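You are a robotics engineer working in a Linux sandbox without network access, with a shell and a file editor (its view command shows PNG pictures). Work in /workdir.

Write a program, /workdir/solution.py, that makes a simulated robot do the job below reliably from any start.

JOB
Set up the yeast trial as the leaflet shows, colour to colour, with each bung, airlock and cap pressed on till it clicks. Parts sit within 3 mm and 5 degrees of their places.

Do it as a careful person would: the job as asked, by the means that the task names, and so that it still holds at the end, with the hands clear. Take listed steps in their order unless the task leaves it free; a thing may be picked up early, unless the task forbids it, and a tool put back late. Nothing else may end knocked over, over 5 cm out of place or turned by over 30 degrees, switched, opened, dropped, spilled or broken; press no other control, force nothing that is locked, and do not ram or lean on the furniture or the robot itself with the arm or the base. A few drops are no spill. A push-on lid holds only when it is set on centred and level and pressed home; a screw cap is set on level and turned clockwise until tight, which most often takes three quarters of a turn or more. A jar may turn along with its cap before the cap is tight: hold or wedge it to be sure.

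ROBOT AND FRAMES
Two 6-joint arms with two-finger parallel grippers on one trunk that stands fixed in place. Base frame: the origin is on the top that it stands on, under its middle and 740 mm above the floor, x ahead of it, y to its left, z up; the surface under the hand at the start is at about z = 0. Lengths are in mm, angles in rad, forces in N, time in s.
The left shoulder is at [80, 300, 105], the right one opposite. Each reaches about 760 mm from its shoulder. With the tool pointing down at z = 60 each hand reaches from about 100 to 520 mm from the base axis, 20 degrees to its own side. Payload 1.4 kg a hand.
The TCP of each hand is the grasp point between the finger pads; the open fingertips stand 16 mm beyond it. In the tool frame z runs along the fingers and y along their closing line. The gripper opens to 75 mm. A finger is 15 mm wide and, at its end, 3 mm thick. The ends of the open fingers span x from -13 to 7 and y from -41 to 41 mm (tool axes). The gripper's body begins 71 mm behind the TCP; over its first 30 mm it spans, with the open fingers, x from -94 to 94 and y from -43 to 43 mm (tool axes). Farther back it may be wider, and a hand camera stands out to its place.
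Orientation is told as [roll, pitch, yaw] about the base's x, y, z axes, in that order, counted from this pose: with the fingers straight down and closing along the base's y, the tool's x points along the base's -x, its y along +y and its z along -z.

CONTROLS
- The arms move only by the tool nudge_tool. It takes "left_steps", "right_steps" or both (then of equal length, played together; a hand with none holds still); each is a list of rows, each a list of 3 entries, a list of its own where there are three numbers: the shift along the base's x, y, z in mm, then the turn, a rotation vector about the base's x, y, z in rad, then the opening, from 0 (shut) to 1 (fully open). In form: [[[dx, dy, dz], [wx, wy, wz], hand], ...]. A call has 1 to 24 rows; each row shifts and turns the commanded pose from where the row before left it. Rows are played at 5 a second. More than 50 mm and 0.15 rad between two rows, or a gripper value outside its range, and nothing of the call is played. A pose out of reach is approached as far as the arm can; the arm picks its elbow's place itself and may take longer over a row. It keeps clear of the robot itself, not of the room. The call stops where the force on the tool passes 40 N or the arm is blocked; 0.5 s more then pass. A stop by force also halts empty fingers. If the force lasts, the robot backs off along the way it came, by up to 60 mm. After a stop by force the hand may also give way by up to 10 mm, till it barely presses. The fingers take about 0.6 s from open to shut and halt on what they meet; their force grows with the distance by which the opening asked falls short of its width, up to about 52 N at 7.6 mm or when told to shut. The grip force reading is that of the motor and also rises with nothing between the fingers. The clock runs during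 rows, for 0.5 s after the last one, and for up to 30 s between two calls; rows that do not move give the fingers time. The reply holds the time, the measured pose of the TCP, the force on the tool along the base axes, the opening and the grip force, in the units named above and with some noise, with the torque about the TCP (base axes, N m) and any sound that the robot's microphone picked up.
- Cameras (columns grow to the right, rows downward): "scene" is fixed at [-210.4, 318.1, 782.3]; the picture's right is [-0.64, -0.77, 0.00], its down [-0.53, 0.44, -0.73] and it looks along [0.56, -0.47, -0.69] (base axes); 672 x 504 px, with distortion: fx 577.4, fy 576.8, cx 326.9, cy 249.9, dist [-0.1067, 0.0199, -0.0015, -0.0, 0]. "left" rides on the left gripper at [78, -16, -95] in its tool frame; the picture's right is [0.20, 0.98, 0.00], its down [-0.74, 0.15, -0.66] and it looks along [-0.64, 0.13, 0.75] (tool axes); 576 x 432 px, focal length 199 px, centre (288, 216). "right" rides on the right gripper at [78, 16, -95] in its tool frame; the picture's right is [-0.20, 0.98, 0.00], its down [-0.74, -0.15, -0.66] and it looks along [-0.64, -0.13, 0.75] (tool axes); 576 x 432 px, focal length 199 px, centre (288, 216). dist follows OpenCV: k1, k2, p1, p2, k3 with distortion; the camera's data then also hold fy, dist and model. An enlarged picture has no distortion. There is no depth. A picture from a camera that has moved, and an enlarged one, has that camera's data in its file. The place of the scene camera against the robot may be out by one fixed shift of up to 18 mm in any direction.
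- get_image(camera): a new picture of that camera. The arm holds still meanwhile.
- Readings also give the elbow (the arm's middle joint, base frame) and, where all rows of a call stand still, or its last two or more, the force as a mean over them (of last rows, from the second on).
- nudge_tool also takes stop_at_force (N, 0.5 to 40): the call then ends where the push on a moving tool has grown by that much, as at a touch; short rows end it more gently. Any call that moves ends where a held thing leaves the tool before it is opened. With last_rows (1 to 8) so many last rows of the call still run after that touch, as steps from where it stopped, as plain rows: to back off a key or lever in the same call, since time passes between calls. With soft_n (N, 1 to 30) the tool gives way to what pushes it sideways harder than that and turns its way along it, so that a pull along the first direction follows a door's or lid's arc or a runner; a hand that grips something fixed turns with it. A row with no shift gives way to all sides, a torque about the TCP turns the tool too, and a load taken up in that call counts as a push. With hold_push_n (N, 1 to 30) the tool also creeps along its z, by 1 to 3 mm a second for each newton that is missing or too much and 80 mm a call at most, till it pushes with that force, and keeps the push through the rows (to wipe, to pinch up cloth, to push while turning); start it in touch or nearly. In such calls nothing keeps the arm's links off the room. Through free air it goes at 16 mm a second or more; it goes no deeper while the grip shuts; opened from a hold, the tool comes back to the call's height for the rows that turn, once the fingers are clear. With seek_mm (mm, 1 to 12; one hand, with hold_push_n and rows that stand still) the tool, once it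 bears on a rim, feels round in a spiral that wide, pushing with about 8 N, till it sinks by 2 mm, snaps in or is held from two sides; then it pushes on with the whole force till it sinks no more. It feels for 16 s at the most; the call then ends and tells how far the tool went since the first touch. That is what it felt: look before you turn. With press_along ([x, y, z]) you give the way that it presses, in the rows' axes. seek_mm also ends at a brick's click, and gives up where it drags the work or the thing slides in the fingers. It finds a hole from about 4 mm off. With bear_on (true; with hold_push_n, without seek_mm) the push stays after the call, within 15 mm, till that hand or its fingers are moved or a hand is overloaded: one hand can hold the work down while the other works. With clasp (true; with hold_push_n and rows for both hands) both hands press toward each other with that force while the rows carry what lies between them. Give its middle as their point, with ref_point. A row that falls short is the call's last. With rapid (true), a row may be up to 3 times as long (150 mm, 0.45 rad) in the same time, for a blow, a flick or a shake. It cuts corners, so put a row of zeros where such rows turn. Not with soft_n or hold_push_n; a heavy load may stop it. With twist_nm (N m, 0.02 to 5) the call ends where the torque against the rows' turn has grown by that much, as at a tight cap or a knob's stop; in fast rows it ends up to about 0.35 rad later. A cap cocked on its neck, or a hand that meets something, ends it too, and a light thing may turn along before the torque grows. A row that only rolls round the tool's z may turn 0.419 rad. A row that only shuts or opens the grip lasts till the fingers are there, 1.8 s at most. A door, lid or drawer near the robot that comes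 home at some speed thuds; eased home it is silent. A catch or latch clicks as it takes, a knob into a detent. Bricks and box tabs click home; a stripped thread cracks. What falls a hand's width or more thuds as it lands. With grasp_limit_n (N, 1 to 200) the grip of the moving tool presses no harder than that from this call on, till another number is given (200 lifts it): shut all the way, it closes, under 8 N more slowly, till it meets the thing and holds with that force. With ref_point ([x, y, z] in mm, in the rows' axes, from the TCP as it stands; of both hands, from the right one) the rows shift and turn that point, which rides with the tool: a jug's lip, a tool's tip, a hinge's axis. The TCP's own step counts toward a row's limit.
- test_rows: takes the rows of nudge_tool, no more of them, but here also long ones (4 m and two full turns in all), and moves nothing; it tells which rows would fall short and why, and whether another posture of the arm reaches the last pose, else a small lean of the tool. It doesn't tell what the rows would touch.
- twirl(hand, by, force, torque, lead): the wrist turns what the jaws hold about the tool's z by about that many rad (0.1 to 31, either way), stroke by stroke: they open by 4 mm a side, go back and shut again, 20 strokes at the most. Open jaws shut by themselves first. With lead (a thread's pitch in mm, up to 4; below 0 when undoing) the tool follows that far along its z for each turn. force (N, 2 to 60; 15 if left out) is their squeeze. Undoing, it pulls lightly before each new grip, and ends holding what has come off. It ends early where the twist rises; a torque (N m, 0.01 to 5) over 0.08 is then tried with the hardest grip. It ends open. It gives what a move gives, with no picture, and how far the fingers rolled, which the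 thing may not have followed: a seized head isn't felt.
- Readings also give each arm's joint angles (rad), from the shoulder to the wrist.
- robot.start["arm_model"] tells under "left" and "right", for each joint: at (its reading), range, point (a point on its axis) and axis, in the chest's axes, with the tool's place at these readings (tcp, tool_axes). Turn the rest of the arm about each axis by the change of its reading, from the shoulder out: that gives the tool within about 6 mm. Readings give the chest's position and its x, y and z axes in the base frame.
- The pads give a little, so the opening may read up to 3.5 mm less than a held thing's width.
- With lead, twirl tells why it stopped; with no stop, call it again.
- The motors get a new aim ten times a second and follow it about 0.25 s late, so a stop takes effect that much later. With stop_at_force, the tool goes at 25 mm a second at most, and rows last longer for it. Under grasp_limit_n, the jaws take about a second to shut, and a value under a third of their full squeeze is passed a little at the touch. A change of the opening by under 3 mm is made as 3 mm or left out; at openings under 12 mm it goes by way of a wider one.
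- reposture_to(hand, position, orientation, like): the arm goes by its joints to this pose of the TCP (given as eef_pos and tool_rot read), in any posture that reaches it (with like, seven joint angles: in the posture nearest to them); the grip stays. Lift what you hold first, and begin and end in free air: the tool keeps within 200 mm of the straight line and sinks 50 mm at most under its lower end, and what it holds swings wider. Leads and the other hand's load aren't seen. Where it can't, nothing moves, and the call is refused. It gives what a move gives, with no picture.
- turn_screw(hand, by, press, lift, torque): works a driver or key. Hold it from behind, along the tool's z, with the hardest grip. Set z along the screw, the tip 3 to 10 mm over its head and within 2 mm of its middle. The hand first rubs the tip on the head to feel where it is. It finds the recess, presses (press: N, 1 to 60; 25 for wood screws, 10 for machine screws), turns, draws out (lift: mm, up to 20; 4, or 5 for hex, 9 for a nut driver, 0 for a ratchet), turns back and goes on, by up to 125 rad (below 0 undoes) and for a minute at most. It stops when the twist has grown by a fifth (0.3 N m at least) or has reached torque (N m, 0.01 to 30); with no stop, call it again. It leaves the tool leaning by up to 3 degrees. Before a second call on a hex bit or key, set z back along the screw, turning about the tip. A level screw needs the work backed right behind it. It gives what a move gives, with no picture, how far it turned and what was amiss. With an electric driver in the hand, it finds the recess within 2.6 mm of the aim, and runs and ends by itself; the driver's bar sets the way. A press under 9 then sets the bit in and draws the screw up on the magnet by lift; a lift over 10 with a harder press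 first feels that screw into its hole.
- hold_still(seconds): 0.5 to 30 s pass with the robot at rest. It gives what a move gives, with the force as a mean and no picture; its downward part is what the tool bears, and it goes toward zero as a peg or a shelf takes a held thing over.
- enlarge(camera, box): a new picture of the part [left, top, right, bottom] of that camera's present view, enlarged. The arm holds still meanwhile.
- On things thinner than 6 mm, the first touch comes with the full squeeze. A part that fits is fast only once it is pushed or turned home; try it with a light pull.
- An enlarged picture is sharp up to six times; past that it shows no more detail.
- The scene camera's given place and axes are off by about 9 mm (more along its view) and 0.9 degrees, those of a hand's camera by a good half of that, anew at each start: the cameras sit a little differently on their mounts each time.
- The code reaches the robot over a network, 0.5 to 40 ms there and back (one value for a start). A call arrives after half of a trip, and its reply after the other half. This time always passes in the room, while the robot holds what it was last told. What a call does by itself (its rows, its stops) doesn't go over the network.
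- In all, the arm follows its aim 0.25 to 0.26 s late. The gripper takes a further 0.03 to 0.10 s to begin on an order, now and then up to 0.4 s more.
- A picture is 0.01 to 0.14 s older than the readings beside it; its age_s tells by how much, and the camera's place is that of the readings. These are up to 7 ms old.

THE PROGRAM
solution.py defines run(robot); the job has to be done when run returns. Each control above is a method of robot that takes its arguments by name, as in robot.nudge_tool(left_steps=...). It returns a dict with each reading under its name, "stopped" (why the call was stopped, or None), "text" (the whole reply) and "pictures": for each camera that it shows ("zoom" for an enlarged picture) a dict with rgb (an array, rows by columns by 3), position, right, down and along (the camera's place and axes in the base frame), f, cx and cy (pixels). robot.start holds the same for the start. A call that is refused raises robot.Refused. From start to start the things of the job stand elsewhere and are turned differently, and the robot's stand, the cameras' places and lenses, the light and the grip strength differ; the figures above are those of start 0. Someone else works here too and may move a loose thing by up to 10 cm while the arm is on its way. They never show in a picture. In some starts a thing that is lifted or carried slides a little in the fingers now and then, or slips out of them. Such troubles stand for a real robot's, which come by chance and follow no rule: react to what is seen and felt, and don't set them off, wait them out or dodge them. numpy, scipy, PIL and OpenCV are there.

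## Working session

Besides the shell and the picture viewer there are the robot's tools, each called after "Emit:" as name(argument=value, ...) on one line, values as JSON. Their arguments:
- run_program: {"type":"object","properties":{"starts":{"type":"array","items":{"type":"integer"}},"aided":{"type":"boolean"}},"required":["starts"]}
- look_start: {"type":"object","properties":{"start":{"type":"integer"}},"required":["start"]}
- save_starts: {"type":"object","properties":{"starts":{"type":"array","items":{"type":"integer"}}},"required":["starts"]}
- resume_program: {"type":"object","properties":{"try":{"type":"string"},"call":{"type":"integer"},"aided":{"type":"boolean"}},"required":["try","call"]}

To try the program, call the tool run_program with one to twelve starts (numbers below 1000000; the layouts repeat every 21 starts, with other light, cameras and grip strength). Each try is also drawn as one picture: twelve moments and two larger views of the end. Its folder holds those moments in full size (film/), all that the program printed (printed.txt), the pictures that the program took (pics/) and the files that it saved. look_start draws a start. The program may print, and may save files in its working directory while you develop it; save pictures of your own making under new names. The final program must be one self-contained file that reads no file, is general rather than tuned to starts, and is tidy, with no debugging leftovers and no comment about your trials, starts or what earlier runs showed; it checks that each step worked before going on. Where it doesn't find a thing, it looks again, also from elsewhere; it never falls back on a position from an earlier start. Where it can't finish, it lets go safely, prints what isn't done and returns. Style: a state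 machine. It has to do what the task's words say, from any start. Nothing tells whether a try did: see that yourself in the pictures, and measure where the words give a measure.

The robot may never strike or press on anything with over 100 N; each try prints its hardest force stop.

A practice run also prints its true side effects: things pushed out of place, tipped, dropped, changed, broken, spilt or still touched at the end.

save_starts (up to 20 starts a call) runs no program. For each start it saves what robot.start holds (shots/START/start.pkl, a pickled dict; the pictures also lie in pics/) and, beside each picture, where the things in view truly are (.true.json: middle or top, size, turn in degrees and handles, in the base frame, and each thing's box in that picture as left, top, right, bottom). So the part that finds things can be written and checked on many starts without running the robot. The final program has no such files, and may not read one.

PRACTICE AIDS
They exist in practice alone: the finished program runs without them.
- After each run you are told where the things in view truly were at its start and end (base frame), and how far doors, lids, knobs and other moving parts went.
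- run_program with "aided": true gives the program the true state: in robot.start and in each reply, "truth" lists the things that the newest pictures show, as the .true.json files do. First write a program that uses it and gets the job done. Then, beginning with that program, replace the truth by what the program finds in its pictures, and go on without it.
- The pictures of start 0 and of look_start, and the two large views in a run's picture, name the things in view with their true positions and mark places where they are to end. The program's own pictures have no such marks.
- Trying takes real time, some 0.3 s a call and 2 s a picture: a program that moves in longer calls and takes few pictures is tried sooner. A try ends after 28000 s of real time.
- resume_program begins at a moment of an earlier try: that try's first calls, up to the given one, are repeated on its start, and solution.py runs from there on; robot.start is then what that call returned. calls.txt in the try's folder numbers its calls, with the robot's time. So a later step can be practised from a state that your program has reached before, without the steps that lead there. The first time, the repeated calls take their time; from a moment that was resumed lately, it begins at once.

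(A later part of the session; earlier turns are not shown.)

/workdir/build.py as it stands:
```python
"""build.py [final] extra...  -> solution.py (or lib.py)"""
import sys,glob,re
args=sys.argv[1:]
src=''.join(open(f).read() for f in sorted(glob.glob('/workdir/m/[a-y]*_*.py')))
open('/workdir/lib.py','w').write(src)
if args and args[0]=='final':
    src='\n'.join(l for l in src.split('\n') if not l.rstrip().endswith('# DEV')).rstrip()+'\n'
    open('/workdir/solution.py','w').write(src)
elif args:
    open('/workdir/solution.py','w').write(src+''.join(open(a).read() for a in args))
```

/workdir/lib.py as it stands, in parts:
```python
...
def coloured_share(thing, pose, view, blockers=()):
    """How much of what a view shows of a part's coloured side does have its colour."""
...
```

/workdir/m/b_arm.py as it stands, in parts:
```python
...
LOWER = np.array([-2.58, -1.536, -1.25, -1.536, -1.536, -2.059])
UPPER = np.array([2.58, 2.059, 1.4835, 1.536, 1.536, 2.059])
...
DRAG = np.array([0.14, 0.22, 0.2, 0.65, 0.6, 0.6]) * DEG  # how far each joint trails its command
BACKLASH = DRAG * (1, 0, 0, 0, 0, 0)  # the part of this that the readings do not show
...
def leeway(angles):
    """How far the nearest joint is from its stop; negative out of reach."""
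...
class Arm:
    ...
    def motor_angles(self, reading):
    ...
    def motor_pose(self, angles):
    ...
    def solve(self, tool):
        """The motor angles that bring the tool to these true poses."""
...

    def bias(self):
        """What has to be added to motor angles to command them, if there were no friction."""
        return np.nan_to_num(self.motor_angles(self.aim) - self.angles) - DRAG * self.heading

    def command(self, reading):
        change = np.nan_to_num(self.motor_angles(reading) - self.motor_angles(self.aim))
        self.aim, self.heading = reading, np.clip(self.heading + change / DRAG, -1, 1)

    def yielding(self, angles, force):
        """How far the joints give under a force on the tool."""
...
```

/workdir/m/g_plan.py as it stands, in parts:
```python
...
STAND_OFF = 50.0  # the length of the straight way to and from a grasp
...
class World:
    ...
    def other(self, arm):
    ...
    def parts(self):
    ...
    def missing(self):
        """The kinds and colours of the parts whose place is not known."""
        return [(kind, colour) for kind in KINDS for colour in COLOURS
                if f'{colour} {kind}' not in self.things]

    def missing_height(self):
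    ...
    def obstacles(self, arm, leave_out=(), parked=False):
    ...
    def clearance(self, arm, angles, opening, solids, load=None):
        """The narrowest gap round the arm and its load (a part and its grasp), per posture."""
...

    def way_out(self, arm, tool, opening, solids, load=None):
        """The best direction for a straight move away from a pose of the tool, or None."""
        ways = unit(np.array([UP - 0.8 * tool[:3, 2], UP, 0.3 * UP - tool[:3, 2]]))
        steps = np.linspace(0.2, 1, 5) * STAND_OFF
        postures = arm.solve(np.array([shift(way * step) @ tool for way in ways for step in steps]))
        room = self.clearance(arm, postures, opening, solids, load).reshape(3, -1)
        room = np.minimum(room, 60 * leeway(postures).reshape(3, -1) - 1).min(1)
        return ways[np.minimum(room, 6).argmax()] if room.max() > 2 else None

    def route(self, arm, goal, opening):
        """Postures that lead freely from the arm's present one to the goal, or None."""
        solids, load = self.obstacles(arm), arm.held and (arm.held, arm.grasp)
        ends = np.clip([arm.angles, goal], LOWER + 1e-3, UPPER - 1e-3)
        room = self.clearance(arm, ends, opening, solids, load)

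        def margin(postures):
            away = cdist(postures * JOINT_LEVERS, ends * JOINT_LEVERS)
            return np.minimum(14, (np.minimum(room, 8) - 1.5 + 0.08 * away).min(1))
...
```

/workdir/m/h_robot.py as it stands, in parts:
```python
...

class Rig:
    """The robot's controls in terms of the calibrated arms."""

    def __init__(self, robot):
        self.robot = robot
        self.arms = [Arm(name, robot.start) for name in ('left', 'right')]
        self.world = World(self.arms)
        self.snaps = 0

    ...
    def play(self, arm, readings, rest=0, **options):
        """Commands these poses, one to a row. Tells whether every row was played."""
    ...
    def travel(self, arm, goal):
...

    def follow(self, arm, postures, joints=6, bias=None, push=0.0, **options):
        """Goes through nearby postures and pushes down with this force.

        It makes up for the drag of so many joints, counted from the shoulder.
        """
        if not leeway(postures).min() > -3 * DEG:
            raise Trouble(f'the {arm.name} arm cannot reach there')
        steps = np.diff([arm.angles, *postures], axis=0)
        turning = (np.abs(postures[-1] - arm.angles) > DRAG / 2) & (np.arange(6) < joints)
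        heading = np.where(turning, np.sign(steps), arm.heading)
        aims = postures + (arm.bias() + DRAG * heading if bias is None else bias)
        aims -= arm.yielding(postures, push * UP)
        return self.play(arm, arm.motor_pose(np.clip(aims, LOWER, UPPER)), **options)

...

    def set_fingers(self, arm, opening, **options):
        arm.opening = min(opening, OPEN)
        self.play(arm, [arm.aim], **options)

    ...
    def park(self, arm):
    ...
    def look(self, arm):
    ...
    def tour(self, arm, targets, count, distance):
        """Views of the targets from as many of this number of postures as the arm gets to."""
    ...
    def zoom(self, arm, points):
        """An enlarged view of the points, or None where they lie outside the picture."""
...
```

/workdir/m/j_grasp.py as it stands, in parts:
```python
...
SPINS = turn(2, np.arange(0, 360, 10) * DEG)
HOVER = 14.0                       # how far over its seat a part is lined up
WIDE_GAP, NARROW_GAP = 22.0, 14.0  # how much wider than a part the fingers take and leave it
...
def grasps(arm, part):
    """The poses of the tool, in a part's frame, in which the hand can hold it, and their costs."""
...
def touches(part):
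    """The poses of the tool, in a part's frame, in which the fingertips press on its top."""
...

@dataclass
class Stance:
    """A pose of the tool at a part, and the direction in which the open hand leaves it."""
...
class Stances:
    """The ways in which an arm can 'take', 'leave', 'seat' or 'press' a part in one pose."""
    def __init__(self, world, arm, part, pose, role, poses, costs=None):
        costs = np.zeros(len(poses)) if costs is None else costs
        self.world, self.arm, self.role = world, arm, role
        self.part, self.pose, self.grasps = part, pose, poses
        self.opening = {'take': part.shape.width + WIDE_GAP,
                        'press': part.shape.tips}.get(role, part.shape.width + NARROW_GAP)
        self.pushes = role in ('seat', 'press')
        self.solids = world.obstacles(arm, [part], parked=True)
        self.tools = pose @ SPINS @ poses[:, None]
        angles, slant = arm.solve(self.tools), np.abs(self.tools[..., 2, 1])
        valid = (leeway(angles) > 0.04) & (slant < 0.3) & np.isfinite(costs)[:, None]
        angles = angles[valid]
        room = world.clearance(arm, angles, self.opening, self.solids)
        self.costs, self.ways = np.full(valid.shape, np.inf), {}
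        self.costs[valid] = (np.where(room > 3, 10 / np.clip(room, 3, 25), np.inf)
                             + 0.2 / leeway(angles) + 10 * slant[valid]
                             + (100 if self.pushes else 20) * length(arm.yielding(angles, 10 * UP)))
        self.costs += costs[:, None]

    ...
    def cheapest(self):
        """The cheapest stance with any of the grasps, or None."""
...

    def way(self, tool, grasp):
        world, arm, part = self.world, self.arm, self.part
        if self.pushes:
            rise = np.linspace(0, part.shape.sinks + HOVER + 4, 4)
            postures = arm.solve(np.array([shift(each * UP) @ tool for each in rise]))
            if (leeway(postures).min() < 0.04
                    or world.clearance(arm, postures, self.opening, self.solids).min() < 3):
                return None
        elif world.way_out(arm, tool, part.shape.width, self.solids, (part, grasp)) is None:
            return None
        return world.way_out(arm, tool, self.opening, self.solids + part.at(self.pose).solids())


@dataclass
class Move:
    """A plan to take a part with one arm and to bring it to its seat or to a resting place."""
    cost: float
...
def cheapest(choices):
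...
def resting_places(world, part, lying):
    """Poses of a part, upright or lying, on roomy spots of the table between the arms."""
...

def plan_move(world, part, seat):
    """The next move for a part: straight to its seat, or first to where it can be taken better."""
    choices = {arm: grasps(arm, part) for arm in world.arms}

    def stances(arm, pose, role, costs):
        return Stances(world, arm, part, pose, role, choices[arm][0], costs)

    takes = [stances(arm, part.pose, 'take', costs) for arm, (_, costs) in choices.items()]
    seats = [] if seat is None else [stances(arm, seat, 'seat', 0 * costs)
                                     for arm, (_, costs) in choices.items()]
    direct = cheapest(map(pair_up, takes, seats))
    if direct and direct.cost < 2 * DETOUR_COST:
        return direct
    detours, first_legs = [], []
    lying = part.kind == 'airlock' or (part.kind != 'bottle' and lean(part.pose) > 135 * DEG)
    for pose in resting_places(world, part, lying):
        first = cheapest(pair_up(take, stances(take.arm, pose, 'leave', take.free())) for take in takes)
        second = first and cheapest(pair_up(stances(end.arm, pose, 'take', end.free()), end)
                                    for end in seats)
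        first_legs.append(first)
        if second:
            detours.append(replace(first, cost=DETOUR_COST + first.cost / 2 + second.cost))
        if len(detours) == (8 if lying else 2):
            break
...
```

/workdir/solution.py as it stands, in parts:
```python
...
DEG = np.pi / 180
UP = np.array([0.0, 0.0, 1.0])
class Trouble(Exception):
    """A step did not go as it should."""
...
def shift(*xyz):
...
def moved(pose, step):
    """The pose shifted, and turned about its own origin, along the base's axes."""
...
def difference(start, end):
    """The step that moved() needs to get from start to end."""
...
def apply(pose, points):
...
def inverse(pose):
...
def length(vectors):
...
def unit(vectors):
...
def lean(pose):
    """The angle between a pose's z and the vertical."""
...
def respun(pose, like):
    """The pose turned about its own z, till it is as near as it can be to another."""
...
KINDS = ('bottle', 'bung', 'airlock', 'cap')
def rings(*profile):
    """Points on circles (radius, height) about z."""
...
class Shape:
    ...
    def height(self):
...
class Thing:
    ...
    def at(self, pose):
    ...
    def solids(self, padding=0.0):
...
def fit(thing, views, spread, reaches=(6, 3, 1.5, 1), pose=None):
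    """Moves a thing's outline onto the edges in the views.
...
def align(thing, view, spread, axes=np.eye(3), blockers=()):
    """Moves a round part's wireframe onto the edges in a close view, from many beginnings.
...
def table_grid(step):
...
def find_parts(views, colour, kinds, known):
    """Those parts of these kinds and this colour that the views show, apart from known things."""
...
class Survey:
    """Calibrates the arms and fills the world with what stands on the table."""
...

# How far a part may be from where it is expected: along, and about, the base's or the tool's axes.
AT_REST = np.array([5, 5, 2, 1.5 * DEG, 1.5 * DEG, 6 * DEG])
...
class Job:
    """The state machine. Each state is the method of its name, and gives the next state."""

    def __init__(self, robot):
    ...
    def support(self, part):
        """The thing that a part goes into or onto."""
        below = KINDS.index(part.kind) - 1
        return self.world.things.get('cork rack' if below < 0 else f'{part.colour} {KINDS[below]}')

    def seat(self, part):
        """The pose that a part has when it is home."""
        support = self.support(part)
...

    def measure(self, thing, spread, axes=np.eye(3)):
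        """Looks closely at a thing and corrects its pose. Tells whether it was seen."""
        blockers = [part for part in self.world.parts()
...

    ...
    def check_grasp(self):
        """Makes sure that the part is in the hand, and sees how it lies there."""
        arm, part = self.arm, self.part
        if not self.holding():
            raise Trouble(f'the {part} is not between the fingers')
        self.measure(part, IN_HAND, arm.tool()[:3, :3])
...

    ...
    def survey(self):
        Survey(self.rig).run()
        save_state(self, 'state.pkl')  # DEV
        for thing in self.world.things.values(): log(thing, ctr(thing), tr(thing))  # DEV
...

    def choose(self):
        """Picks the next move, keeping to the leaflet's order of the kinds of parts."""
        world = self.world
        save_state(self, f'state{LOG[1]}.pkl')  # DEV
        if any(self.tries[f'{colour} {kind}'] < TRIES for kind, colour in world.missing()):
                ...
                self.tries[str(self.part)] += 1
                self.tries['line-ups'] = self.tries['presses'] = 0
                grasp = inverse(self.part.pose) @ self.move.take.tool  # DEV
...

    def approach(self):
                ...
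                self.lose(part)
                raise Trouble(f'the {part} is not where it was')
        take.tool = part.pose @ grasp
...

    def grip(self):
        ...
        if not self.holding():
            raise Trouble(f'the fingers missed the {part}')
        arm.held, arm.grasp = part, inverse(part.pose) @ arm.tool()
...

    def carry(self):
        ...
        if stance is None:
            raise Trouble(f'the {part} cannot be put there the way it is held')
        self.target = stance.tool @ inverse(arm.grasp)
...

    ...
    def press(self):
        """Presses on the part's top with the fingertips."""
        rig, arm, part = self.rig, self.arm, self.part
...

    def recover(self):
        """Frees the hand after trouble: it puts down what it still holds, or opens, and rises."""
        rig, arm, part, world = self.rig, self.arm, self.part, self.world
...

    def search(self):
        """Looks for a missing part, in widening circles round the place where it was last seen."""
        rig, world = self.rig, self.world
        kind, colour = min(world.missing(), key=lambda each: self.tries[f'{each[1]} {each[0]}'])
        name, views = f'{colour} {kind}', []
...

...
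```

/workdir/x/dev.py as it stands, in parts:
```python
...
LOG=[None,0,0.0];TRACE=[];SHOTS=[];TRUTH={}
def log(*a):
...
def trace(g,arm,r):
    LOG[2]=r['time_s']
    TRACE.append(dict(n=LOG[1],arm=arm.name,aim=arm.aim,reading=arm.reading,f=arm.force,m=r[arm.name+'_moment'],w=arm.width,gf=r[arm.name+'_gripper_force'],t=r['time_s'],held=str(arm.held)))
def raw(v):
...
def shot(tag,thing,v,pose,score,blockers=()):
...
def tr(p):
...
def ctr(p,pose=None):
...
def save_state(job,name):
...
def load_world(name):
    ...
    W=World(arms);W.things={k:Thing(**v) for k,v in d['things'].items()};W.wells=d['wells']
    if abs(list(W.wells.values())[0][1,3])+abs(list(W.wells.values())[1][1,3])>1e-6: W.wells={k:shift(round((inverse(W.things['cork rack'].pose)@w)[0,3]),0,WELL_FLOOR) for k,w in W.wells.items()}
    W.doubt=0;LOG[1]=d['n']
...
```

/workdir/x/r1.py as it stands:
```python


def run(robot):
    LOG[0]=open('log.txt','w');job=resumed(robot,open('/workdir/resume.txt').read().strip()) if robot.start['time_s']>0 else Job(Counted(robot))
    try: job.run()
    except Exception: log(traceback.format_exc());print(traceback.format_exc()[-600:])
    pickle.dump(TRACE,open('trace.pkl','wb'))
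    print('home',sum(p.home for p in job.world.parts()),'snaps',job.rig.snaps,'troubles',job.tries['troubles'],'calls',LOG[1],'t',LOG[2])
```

```bash
cd /workdir && cp -r m tmp/m_bak3 && python3 - <<'EOF'
import re
def sub(path, old, new, count=1):
    s=open(path).read()
    assert old in s, (path, old)
    open(path,'w').write(s.replace(old,new,count))
def between(path, a, b, new):
    s=open(path).read()
    i=s.index(a); j=s.index(b,i)
    open(path,'w').write(s[:i]+new+s[j:])

between('m/b_arm.py','    def bias(self):','    def command(self','''    def lag(self):
        """How far the joints trail their commands."""
        return np.nan_to_num(self.motor_angles(self.aim) - self.angles)

''')

between('m/h_robot.py','    def follow(self','    def set_fingers(self','''    def follow(self, arm, postures, lag=None, push=0.0):
        """Goes through nearby postures, and pushes down with this force.

        The commands run ahead by lag, or else by as much as the joints are likely to trail.
        """
        if not leeway(postures).min() > -3 * DEG:
            raise Trouble(f'the {arm.name} arm cannot reach there')
        if lag is None:
            turning = np.abs(postures[-1] - arm.angles) > DRAG / 2
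            heading = np.sign(np.diff([arm.angles, *postures], axis=0))
            lag = arm.lag() + turning * DRAG * (heading - arm.heading)
        aims = postures + lag - arm.yielding(postures, push * UP)
        return self.play(arm, arm.motor_pose(np.clip(aims, LOWER, UPPER)))

    def glide(self, arm, tool, step=10.0, **options):
        """Moves the tool straight to a true pose, by this many millimetres a row."""
        start = arm.tool()
        change = difference(start, tool)
        count = int(max(length(change[:3]) / step, length(change[3:]) / (0.008 * step))) + 1
        poses = np.array([moved(start, change * (k + 1) / count) for k in range(count)])
        return self.follow(arm, arm.solve(poses), **options)

    def creep(self, arm, step):
        """Goes on from the end of a stroke, at its pace."""
        return self.glide(arm, shift(step) @ arm.tool(), STROKE_PACE, lag=arm.lag())

    def stroke(self, arm, goal, way=UP, gain=1.0):
        """Backs off along a way, and brings the tool or its load to a true pose at a steady pace.

        Friction ends all such strokes alike, so each makes good what the one before it missed.
        """
        grasp = arm.grasp if arm.held else np.eye(4)
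        start = arm.tool() @ inverse(grasp)
        step = difference(start, goal)
        step[3:] *= length(step[3:]) > 1.2 * DEG
        back = np.r_[STROKE / 2, STROKE:-1:-STROKE_PACE]
        postures = arm.solve(np.array([shift(each * way) for each in back])
                             @ moved(start, gain * step) @ grasp)
        postures[:, 0] -= 4 * BACKLASH[0] * back / STROKE
        if not self.follow(arm, postures, arm.lag()):
            raise Trouble(f'the {arm.name} hand met something')

    def settle(self, arm, tool, way=UP, within=1.5):
        """Brings the empty hand to a true pose."""
        if not self.glide(arm, tool, 5):
            raise Trouble(f'the {arm.name} hand met something')
        first = difference(arm.tool(), tool); tries = 0  # DEV
        for gain in (1, 1, 0.5):
            if length(difference(arm.tool(), tool)[:3]) > within:
                self.stroke(arm, tool, way, gain)
                tries += 1  # DEV
        log('   settle', first[:3], first[3:] / DEG, tries, difference(arm.tool(), tool) / [1, 1, 1, DEG, DEG, DEG])  # DEV

''')
sub('m/h_robot.py','class Rig:','''STROKE, STROKE_PACE = 16.0, 2.0  # the length of a fine move, and of each of its rows


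class Rig:''')

between('m/g_plan.py','    def way_out(self','    def route(self','''    def way_out(self, arm, tool, opening, solids, load=None):
        """The best direction for a straight move away from a pose of the tool, and the room in it."""
        ways = unit(np.array([UP - 0.8 * tool[:3, 2], UP, 0.3 * UP - tool[:3, 2]]))
        steps = np.linspace(0.2, 1, 5) * STAND_OFF
        postures = arm.solve(np.array([shift(way * step) @ tool for way in ways for step in steps]))
        room = np.minimum(self.clearance(arm, postures, opening, solids, load),
                          60 * leeway(postures) - 1).reshape(3, -1).clip(-6, 6)
        best = (room.min(1) + room.mean(1) / 10).argmax()
        return ways[best], room[best].min()

''')

between('m/j_grasp.py','    def way(self, tool','@dataclass\nclass Move','''    def way(self, tool, grasp):
        """The direction in which the hand comes and goes, or None where it has no room."""
        world, arm, part = self.world, self.arm, self.part
        if self.role in ('seat', 'press'):
            rise = np.linspace(0, HOVER + STROKE + part.shape.sinks * (self.role == 'seat'), 5)
            postures = arm.solve(np.array([shift(each * UP) @ tool for each in rise]))
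            if (leeway(postures).min() < 0.03
                    or world.clearance(arm, postures, self.opening, self.solids).min() < 3):
                return None
        elif world.way_out(arm, tool, part.shape.width, self.solids, (part, grasp))[1] < 2:
            return None
        way, room = world.way_out(arm, tool, self.opening, self.solids + part.at(self.pose).solids())
        return way if room > 2 else None


''')
sub('m/j_grasp.py',"        self.pushes = role in ('seat', 'press')\n","")
sub('m/j_grasp.py',"""                             + (100 if self.pushes else 20) * length(arm.yielding(angles, 10 * UP)))""",
"""                             + length(arm.yielding(angles, push * UP) * (2, 2, 2, 2, 6, 6)))""")
sub('m/j_grasp.py',"""        self.costs, self.ways = np.full""","""        push = 30 if role in ('seat', 'press') and part.shape.catch else 8
        self.costs, self.ways = np.full""")
sub('m/j_grasp.py',"HOVER = 14.0                       # how far over its seat a part is lined up","HOVER = 8.0                        # how far over its seat a part is first lined up")
sub('m/j_grasp.py','def plan_move(world, part, seat):','''def plan_refit(world, part, seat, by_fingertips):
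    """A move for a part that is on its seat but not home: to press on it, or to take it there."""
    top = shift(*seat[:2, 3], part.pose[2, 3])
    stance = cheapest(
        (Stances(world, arm, part, top, 'press', touches(part)) if by_fingertips
         else Stances(world, arm, part, part.pose, 'seat', *grasps(arm, part))).cheapest()
        for arm in world.arms)
    return stance and Move(0.0, part, stance, seat, 'press' if by_fingertips else 'refit')


def plan_move(world, part, seat):''')
EOF
cat > m/k_job.py <<'EOF'


# ---------------------------------------------------------------- the job

# How far a part may be from where it is expected: along, and about, the base's or the tool's axes.
AT_REST = np.array([5, 5, 2, 1.5 * DEG, 1.5 * DEG, 6 * DEG])
IN_HAND = np.array([4, 1.2, 4, 1.5 * DEG, 8 * DEG, 1.5 * DEG])
IN_STACK = np.array([3, 3, 2, 0.4 * DEG, 0.4 * DEG, 0])
JUST_SET = np.array([3, 3, 4, 4 * DEG, 4 * DEG, 0])
RACK_SPREAD = np.array([3, 3, 1, 0, 0, 0.5 * DEG])
FOUND = 0.3  # the share of its edges that shows a thing to be there
TRIES = 9    # for each part


class State(Enum):
    SURVEY = auto()
    CHOOSE = auto()
    APPROACH = auto()
    GRIP = auto()
    LIFT = auto()
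    LOOSEN = auto()
    CARRY = auto()
    LINE_UP = auto()
    INSERT = auto()
    PUSH = auto()
    SET_DOWN = auto()
    RELEASE = auto()
    PRESS = auto()
    CHECK = auto()
    SEARCH = auto()
    RECOVER = auto()
    FINISH = auto()
    DONE = auto()


class Job:
    """The state machine. Each state is the method of its name, and gives the next state."""

    def __init__(self, robot):
        self.rig = Rig(robot)
        self.world = self.rig.world
        self.arm = self.rig.arms[0]
        self.part = self.move = self.target = None
        self.snaps = 0  # how many had been heard when the part came to its seat
        self.tries, self.last_seen = Counter(), {}

    def run(self):
        state = State.SURVEY
        while state is not State.DONE:
            log(state.name, self.part or '')  # DEV
            try:
                state = getattr(self, state.name.lower())()
            except Trouble as trouble:
                log('TROUBLE', trouble)  # DEV
                self.tries['troubles'] += 1
                if state is State.FINISH:
                    state = State.DONE
                elif state is State.SURVEY or self.tries['troubles'] > 25:
                    state = State.FINISH
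                else:
                    state = State.RECOVER

    # ------------------------------------------------------------ helpers

    def support(self, part):
        """The thing that a part goes into or onto."""
        below = KINDS.index(part.kind) - 1
        return self.world.things.get('cork rack' if below < 0 else f'{part.colour} {KINDS[below]}')

    def seat(self, part):
        """The pose that a part has when it is home."""
        support = self.support(part)
        if part.kind == 'bottle':
            return support.pose @ self.world.wells[part.colour]
        return support.pose @ shift(0, 0, support.shape.height - part.shape.sinks)

    def gap(self, part):
        """How far a part that is on its seat is from home; infinite if it is not on its seat."""
        off = inverse(self.seat(part)) @ part.pose
        on_seat = length(off[:2, 3]) < 4.5 and lean(off) < 12 * DEG
        return off[2, 3] if on_seat and off[2, 3] < part.shape.catch + 5 else np.inf

    def snapped(self):
        return self.rig.snaps > self.snaps

    def measure(self, thing, spread, axes=np.eye(3)):
        """Looks closely at a thing and corrects its pose. Tells whether it was seen."""
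        blockers = [part for part in self.world.parts()
                    if part is not thing and length(part.middle - thing.middle) < 150]
        if thing.kind == 'rack':
            view = self.rig.look(self.arm)
            pose, score = fit(thing, [view], RACK_SPREAD, SEARCH[3:])
        else:
            view = self.rig.zoom(self.arm, apply(thing.pose, rings(*sum(thing.shape.profile, []))))
            pose, score = align(thing, view, spread, axes, blockers) if view else (thing.pose, 0.0)
        shot('m', thing, view, pose, score, blockers)  # DEV
        log('   measure', thing, score, view and thing.kind != 'rack' and coloured_share(thing, pose, view, blockers), ctr(thing, pose), 'd', difference(thing.pose, pose)[:3], tr(thing))  # DEV
        seen = score > FOUND and (not thing.shape.soft or coloured_share(thing, pose, view, blockers) > 0.45)
        if seen:
            thing.pose = pose
        return seen

    def holding(self):
        return -12 < self.arm.width - self.part.shape.width < 4

    def check_grasp(self):
        """Makes sure that the part is in the hand, and sees how it lies there."""
        arm, part = self.arm, self.part
        if not self.holding():
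            raise Trouble(f'the {part} is not between the fingers')
        self.measure(part, IN_HAND, arm.tool()[:3, :3])
        arm.grasp = inverse(part.pose) @ arm.tool()

    def sight(self):
        """Looks at the support and aims at the seat anew. Tells how far the part is off its axis."""
        self.measure(self.support(self.part), IN_STACK)
        self.target = respun(self.seat(self.part), self.part.pose)
        off = inverse(self.target) @ self.part.pose
        log('   line', self.part.pose[:3, 3] - self.target[:3, 3], lean(off) / DEG, tr(self.part), tr(self.support(self.part)))  # DEV
        return max(length(off[:2, 3]), lean(off) / (2 * DEG))

    def over_target(self, height):
        return self.target @ shift(0, 0, height)

    def sink_to(self, height):
        """Lowers the held part along its seat's axis. Tells how far it stays above this height."""
        def excess():
            return self.part.pose[2, 3] - self.over_target(height)[2, 3]

        free = self.rig.creep(self.arm, -max(excess(), 0) * self.target[:3, 2])
        miss = difference(self.over_target(height), self.part.pose)  # DEV
        log('   in', height, miss[:3], miss[3:] / DEG, 'F', self.arm.force, 'w', self.arm.width, tr(self.part), tr(self.support(self.part)))  # DEV
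        return excess() if free else np.inf

    def push_down(self, lag):
        """Pushes straight down, a little harder than before each time, till there is a snap."""
        rig, arm, start = self.rig, self.arm, self.arm.tool()
        aim, push = start.copy(), 0.0
        for _ in range(12):
            off = difference(start, arm.tool())
            if self.snapped() or push > 36 or off[2] < -self.part.shape.catch - 12:
                break
            push = np.clip(arm.force[2] + 6, push + 1.5, push + 8)
            aim[:3, 3] = *(aim[:2, 3] - 0.5 * off[:2]), start[2, 3] + min(off[2], 0)
            free = rig.glide(arm, aim, 3, lag=lag, push=push)
            off = difference(start, arm.tool())  # DEV
            log('   push', push, 'off', off[:3], off[3:] / DEG, 'F', arm.force, 'w', arm.width, tr(self.part), tr(self.support(self.part)))  # DEV
            if not free:
                break
        rig.glide(arm, arm.tool(), lag=lag)

    def withdraw(self):
        """Takes the hand straight away from where it is. Tells whether nothing held it up."""
        arm = self.arm
        way, _ = self.world.way_out(arm, arm.tool(), arm.width, self.world.obstacles(arm),
                                    arm.held and (arm.held, arm.grasp))
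        postures = arm.solve(np.array([shift(step * way) @ arm.tool()
                                       for step in np.linspace(0.2, 1, 5) * STAND_OFF]))
        postures = postures[leeway(postures) > -DEG]
        return not len(postures) or self.rig.follow(arm, postures)

    def lose(self, part):
        self.last_seen[str(part)] = part.middle * (1, 1, 0)
        self.world.things.pop(str(part), None)

    def plan(self, part):
        """The next move for a part whose support is home."""
        seat, gap = self.seat(part), self.gap(part)
        if np.isinf(gap):
            return plan_move(self.world, part, seat)
        press = part.shape.soft and gap > 2.5 and self.tries[f'press {part}'] % 3 < 2
        return plan_refit(self.world, part, seat, press) or plan_refit(self.world, part, seat, not press)

    # ------------------------------------------------------------ states

    def survey(self):
        Survey(self.rig).run()
        save_state(self, 'state.pkl')  # DEV
        for thing in self.world.things.values(): log(thing, ctr(thing), tr(thing))  # DEV
        return State.CHOOSE

    def choose(self):
        """Picks the next move, keeping to the leaflet's order of the kinds of parts."""
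        world = self.world
        save_state(self, f'state{LOG[1]}.pkl')  # DEV
        if any(self.tries[f'{colour} {kind}'] < TRIES for kind, colour in world.missing()):
            return State.SEARCH
        world.doubt = 0
        for kind in KINDS:
            due = [part for part in world.parts() if part.kind == kind and not part.home
                   and self.tries[str(part)] < TRIES and self.support(part)
                   and (kind == 'bottle' or self.support(part).home)]
            self.move = cheapest(map(self.plan, due))
            if self.move:
                self.part, self.arm, self.snaps = self.move.part, self.move.take.arm, self.rig.snaps
                self.tries[str(self.part)] += 1
                self.tries[f'press {self.part}'] += self.move.role in ('press', 'refit')
                self.tries['line-ups'] = 0
                grasp = inverse(self.part.pose) @ self.move.take.tool  # DEV
                log('   move', self.part, self.arm.name, self.move.role, self.move.cost, 'tilt', np.arctan2(length(grasp[:2, 2]) * np.sign(grasp[2, 0] * -1), -grasp[2, 2]) / DEG, self.arm.solve(self.move.take.tool) / DEG)  # DEV
                return State.APPROACH
        return State.FINISH

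    def approach(self):
        """Brings the hand near to the part, and sees from there where exactly it is."""
        rig, arm, part, take, role = self.rig, self.arm, self.part, self.move.take, self.move.role
        rig.park(self.world.other(arm))
        arm.opening = part.shape.width + (NARROW_GAP if role == 'refit' else WIDE_GAP)
        rig.travel(arm, arm.solve(shift(STAND_OFF * take.way) @ take.tool))
        grasp = inverse(part.pose) @ take.tool
        for share in (0.9, 0.45):
            rig.glide(arm, shift(share * STAND_OFF * take.way) @ part.pose @ grasp)
            if not self.measure(part, JUST_SET if role in ('press', 'refit') else AT_REST):
                self.lose(part)
                raise Trouble(f'the {part} is not where it was')
        take.tool = part.pose @ grasp
        return State.PRESS if role == 'press' else State.GRIP

    def grip(self):
        rig, arm, part = self.rig, self.arm, self.part
        rig.settle(arm, self.move.take.tool, self.move.take.way)
        rig.set_fingers(arm, 0, grasp_limit_n=part.shape.squeeze)
        log('   grip', arm.width, rig.reply[arm.name + '_gripper_force'], arm.force)  # DEV
        if not self.holding():
            raise Trouble(f'the fingers missed the {part}')
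        arm.held, arm.grasp = part, inverse(part.pose) @ arm.tool()
        if self.move.role != 'refit':
            return State.LIFT
        self.target = respun(self.seat(part), part.pose)
        return State.PUSH if self.gap(part) > 2.5 and not part.shape.soft else State.LOOSEN

    def lift(self):
        if not self.withdraw():
            raise Trouble(f'the {self.part} did not come away')
        self.check_grasp()
        return State.CARRY

    def loosen(self):
        """Draws a part that has not snapped off its seat, unless the support rises with it."""
        rig, arm, part, support = self.rig, self.arm, self.part, self.support(self.part)
        start, standing = arm.tool(), support.pose
        rig.glide(arm, shift(12 * UP) @ start, 3)
        rise = arm.tool()[2, 3] - start[2, 3]
        support.pose = shift(rise / 2 * UP) @ standing
        seen = self.measure(support, JUST_SET + (0, 0, 2, 0, 0, 0))
        stayed, support.pose = support.pose[2, 3] - standing[2, 3] < rise / 2, standing
        if seen and stayed:
            rig.glide(arm, self.over_target(part.shape.sinks + HOVER + 6) @ arm.grasp, 4)
            return State.LINE_UP
        rig.glide(arm, start, 3)
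        return State.PUSH

    def carry(self):
        arm, part, move = self.arm, self.part, self.move
        stance = Stances(self.world, arm, part, move.goal, move.role, arm.grasp[None]).cheapest()
        if stance is None:
            raise Trouble(f'the {part} cannot be put there the way it is held')
        self.target = stance.tool @ inverse(arm.grasp)
        rise = HOVER + STROKE + part.shape.sinks * (move.role == 'seat')
        log('   stance', stance.cost, arm.solve(stance.tool) / DEG)  # DEV
        self.rig.travel(arm, arm.solve(shift(rise * UP) @ stance.tool))
        return State.LINE_UP if move.role == 'seat' else State.SET_DOWN

    def line_up(self):
        """Brings the part's lower end just over its seat, and looks after each stroke."""
        rig, arm, sinks = self.rig, self.arm, self.part.shape.sinks
        self.tries['line-ups'] += 1
        self.check_grasp()
        rig.glide(arm, self.over_target(sinks + HOVER) @ arm.grasp, STROKE_PACE)
        self.sight()
        for k, gain in enumerate((1, 1, 1, 0.6, 0.6, 0.6, 0.6, 0.6)):
            rig.stroke(arm, self.over_target(sinks + 4), gain=gain)
            self.check_grasp()
            if self.sight() < 0.8 + 0.15 * k:
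                return State.INSERT
        raise Trouble(f'the {self.part} cannot be lined up')

    def insert(self):
        shape = self.part.shape
        self.snaps = self.rig.snaps
        if self.sink_to(shape.catch + 3) < 4:
            return State.PUSH
        if self.tries['line-ups'] < 3:
            self.rig.glide(self.arm, self.over_target(shape.sinks + HOVER + 6) @ self.arm.grasp, 4)
            return State.LINE_UP
        raise Trouble(f'the {self.part} does not go in')

    def push(self):
        """Takes the held part the last of its way, and pushes till it snaps."""
        lag, catch = self.arm.lag(), self.part.shape.catch
        self.sink_to(catch / 2)
        if catch:
            self.push_down(lag)
        return State.RELEASE

    def set_down(self):
        self.check_grasp()
        self.rig.glide(self.arm, shift(HOVER * UP) @ self.target @ self.arm.grasp, 4)
        self.rig.creep(self.arm, self.target[:3, 3] - self.part.pose[:3, 3] - UP)
        return State.RELEASE

    def release(self):
        rig, arm, part = self.rig, self.arm, self.part
        arm.held = None
        rig.set_fingers(arm, part.shape.width + NARROW_GAP)
        short = self.move.role != 'leave' and not self.snapped()
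        part.pose = self.over_target(short * part.shape.catch / 2)
        self.withdraw()
        return State.CHECK

    def press(self):
        """Presses on the part's top with the fingertips."""
        rig, arm, part, tool = self.rig, self.arm, self.part, self.move.take.tool
        arm.opening = part.shape.tips
        rig.settle(arm, shift(HOVER * UP) @ tool, within=1.0)
        lag = arm.lag()
        rig.creep(arm, (tool[2, 3] - 1 - arm.tool()[2, 3]) * UP)
        self.push_down(lag)
        rig.glide(arm, shift(30 * UP) @ tool)
        if self.snapped():
            part.pose = self.seat(part)
        return State.CHECK

    def check(self):
        """Sees whether the part lies where it was put, and whether it is home."""
        part, seating = self.part, self.move.role != 'leave'
        seen = self.measure(part, JUST_SET if seating else AT_REST)
        if seating:
            self.measure(self.support(part), IN_STACK)
            part.home = self.gap(part) < 4 and (self.snapped() if part.shape.catch else seen)
            log('   check', (inverse(self.seat(part)) @ part.pose)[:3, 3], self.gap(part), self.snapped(), part.home)  # DEV
        if not seen and not part.home:
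            self.lose(part)
        return State.CHOOSE

    def recover(self):
        """Frees the hand after trouble: it puts down what it still holds, or opens, and rises."""
        rig, arm, part, world = self.rig, self.arm, self.part, self.world
        if arm.held and self.holding():
            self.withdraw()
            self.check_grasp()
            for pose in resting_places(world, part, lean(part.pose) > 45 * DEG or part.kind == 'airlock'):
                if Stances(world, arm, part, pose, 'leave', arm.grasp[None]).cheapest():
                    self.move = replace(self.move, goal=pose, role='leave')
                    return State.CARRY
            return State.FINISH
        if arm.opening == 0:
            arm.held = None
            self.lose(part)
            rig.set_fingers(arm, part.shape.width + WIDE_GAP)
        for _ in range(3):
            if arm.tool()[2, 3] < 150:
                self.withdraw()
        return State.CHOOSE

    def search(self):
        """Looks for a missing part, in widening circles round the place where it was last seen."""
        rig, world = self.rig, self.world
        kind, colour = min(world.missing(), key=lambda each: self.tries[f'{each[1]} {each[0]}'])
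        name, views = f'{colour} {kind}', []
        world.doubt = world.missing_height()
        table = table_grid(40).reshape(-1, 3)
        away = length(table - self.last_seen.get(name, np.zeros(3)))
        for radius, count in ((110, 3), (300, 5), (2000, 10)):
            targets = table[away < radius]
            for arm in world.arms:
                own = targets[targets[:, 1] * arm.side > 0]
                if len(own) >= len(targets) / 3:
                    views += rig.tour(arm, own, count, 220)
            for part in find_parts(views, colour, [kind], world.things.values()):
                world.things[name] = part
                log('   found', part, ctr(part), tr(part))  # DEV
                return State.CHOOSE
        self.tries[name] += TRIES // 2 + 1
        return State.CHOOSE

    def finish(self):
        for arm in self.world.arms:
            self.rig.park(arm)
        return State.DONE
EOF
python3 build.py x/dev.py x/r1.py && python3 -m pyflakes solution.py 2>&1 | head; python3 -c "import ast;ast.parse(open('/workdir/solution.py').read())"; cat resume.txt
```

```text
python3.13: No module named pyflakes
/workdir/runs/016_start1/state234.pkl
```

Emit:
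resume_program(try="016_start1", call=234, aided=true)

```text
start 1: the program ran to its end; ended at 1314 s after 836 calls; force stops 0; side effects: none; picture: runs/025_start1/film.png
truly, at the start (base frame, mm): red trial bottle middle [516.0, 386.0, 64.0], turned -146.0 degrees; yellow trial bottle middle [497.0, 33.0, 64.0], turned -107.0 degrees; blue trial bottle middle [170.0, 42.0, 64.0], turned 61.0 degrees; red bung middle [423.0, 197.0, 14.0], turned -18.0 degrees; red airlock middle [379.0, -209.0, 17.0], turned -94.0 degrees; red dust cap middle [217.0, -69.0, 8.0], turned 32.0 degrees; yellow bung middle [320.0, 320.0, 14.0], turned 117.0 degrees; yellow airlock middle [226.0, -321.0, 17.0], turned 173.0 degrees; yellow dust cap middle [492.0, -137.0, 8.0], turned -133.0 degrees; blue bung middle [241.0, 343.0, 14.0], turned 56.0 degrees; blue airlock middle [372.0, -285.0, 17.0], turned -60.0 degrees; blue dust cap middle [578.0, -441.0, 8.0], turned -72.0 degrees; airlock stand middle [450.0, -290.0, 14.0], turned -90.0 degrees; leaflet middle [650.0, -23.0, 133.0], turned -90.0 degrees
truly, at the end (base frame, mm): red trial bottle middle [371.0, 94.0, 72.0], turned -178.0 degrees; yellow trial bottle middle [369.0, 1.0, 72.0], turned -137.0 degrees; blue trial bottle middle [370.0, -94.0, 72.0], turned 53.0 degrees; red bung middle [207.0, 60.0, 14.0], turned -37.0 degrees; red airlock middle [379.0, -209.0, 17.0], turned -94.0 degrees; red dust cap middle [217.0, -69.0, 8.0], turned 32.0 degrees; yellow bung middle [369.0, 1.0, 136.0], turned 43.0 degrees; yellow airlock middle [369.0, 1.0, 170.0], turned -170.0 degrees; yellow dust cap middle [369.0, 1.0, 211.0], turned 166.0 degrees; blue bung middle [371.0, -93.0, 142.0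], turned 53.0 degrees; blue airlock middle [372.0, -285.0, 17.0], turned -60.0 degrees; blue dust cap middle [578.0, -441.0, 8.0], turned -72.0 degrees
home 6 snaps 3 troubles 1 calls 1070 t 1313.8
```

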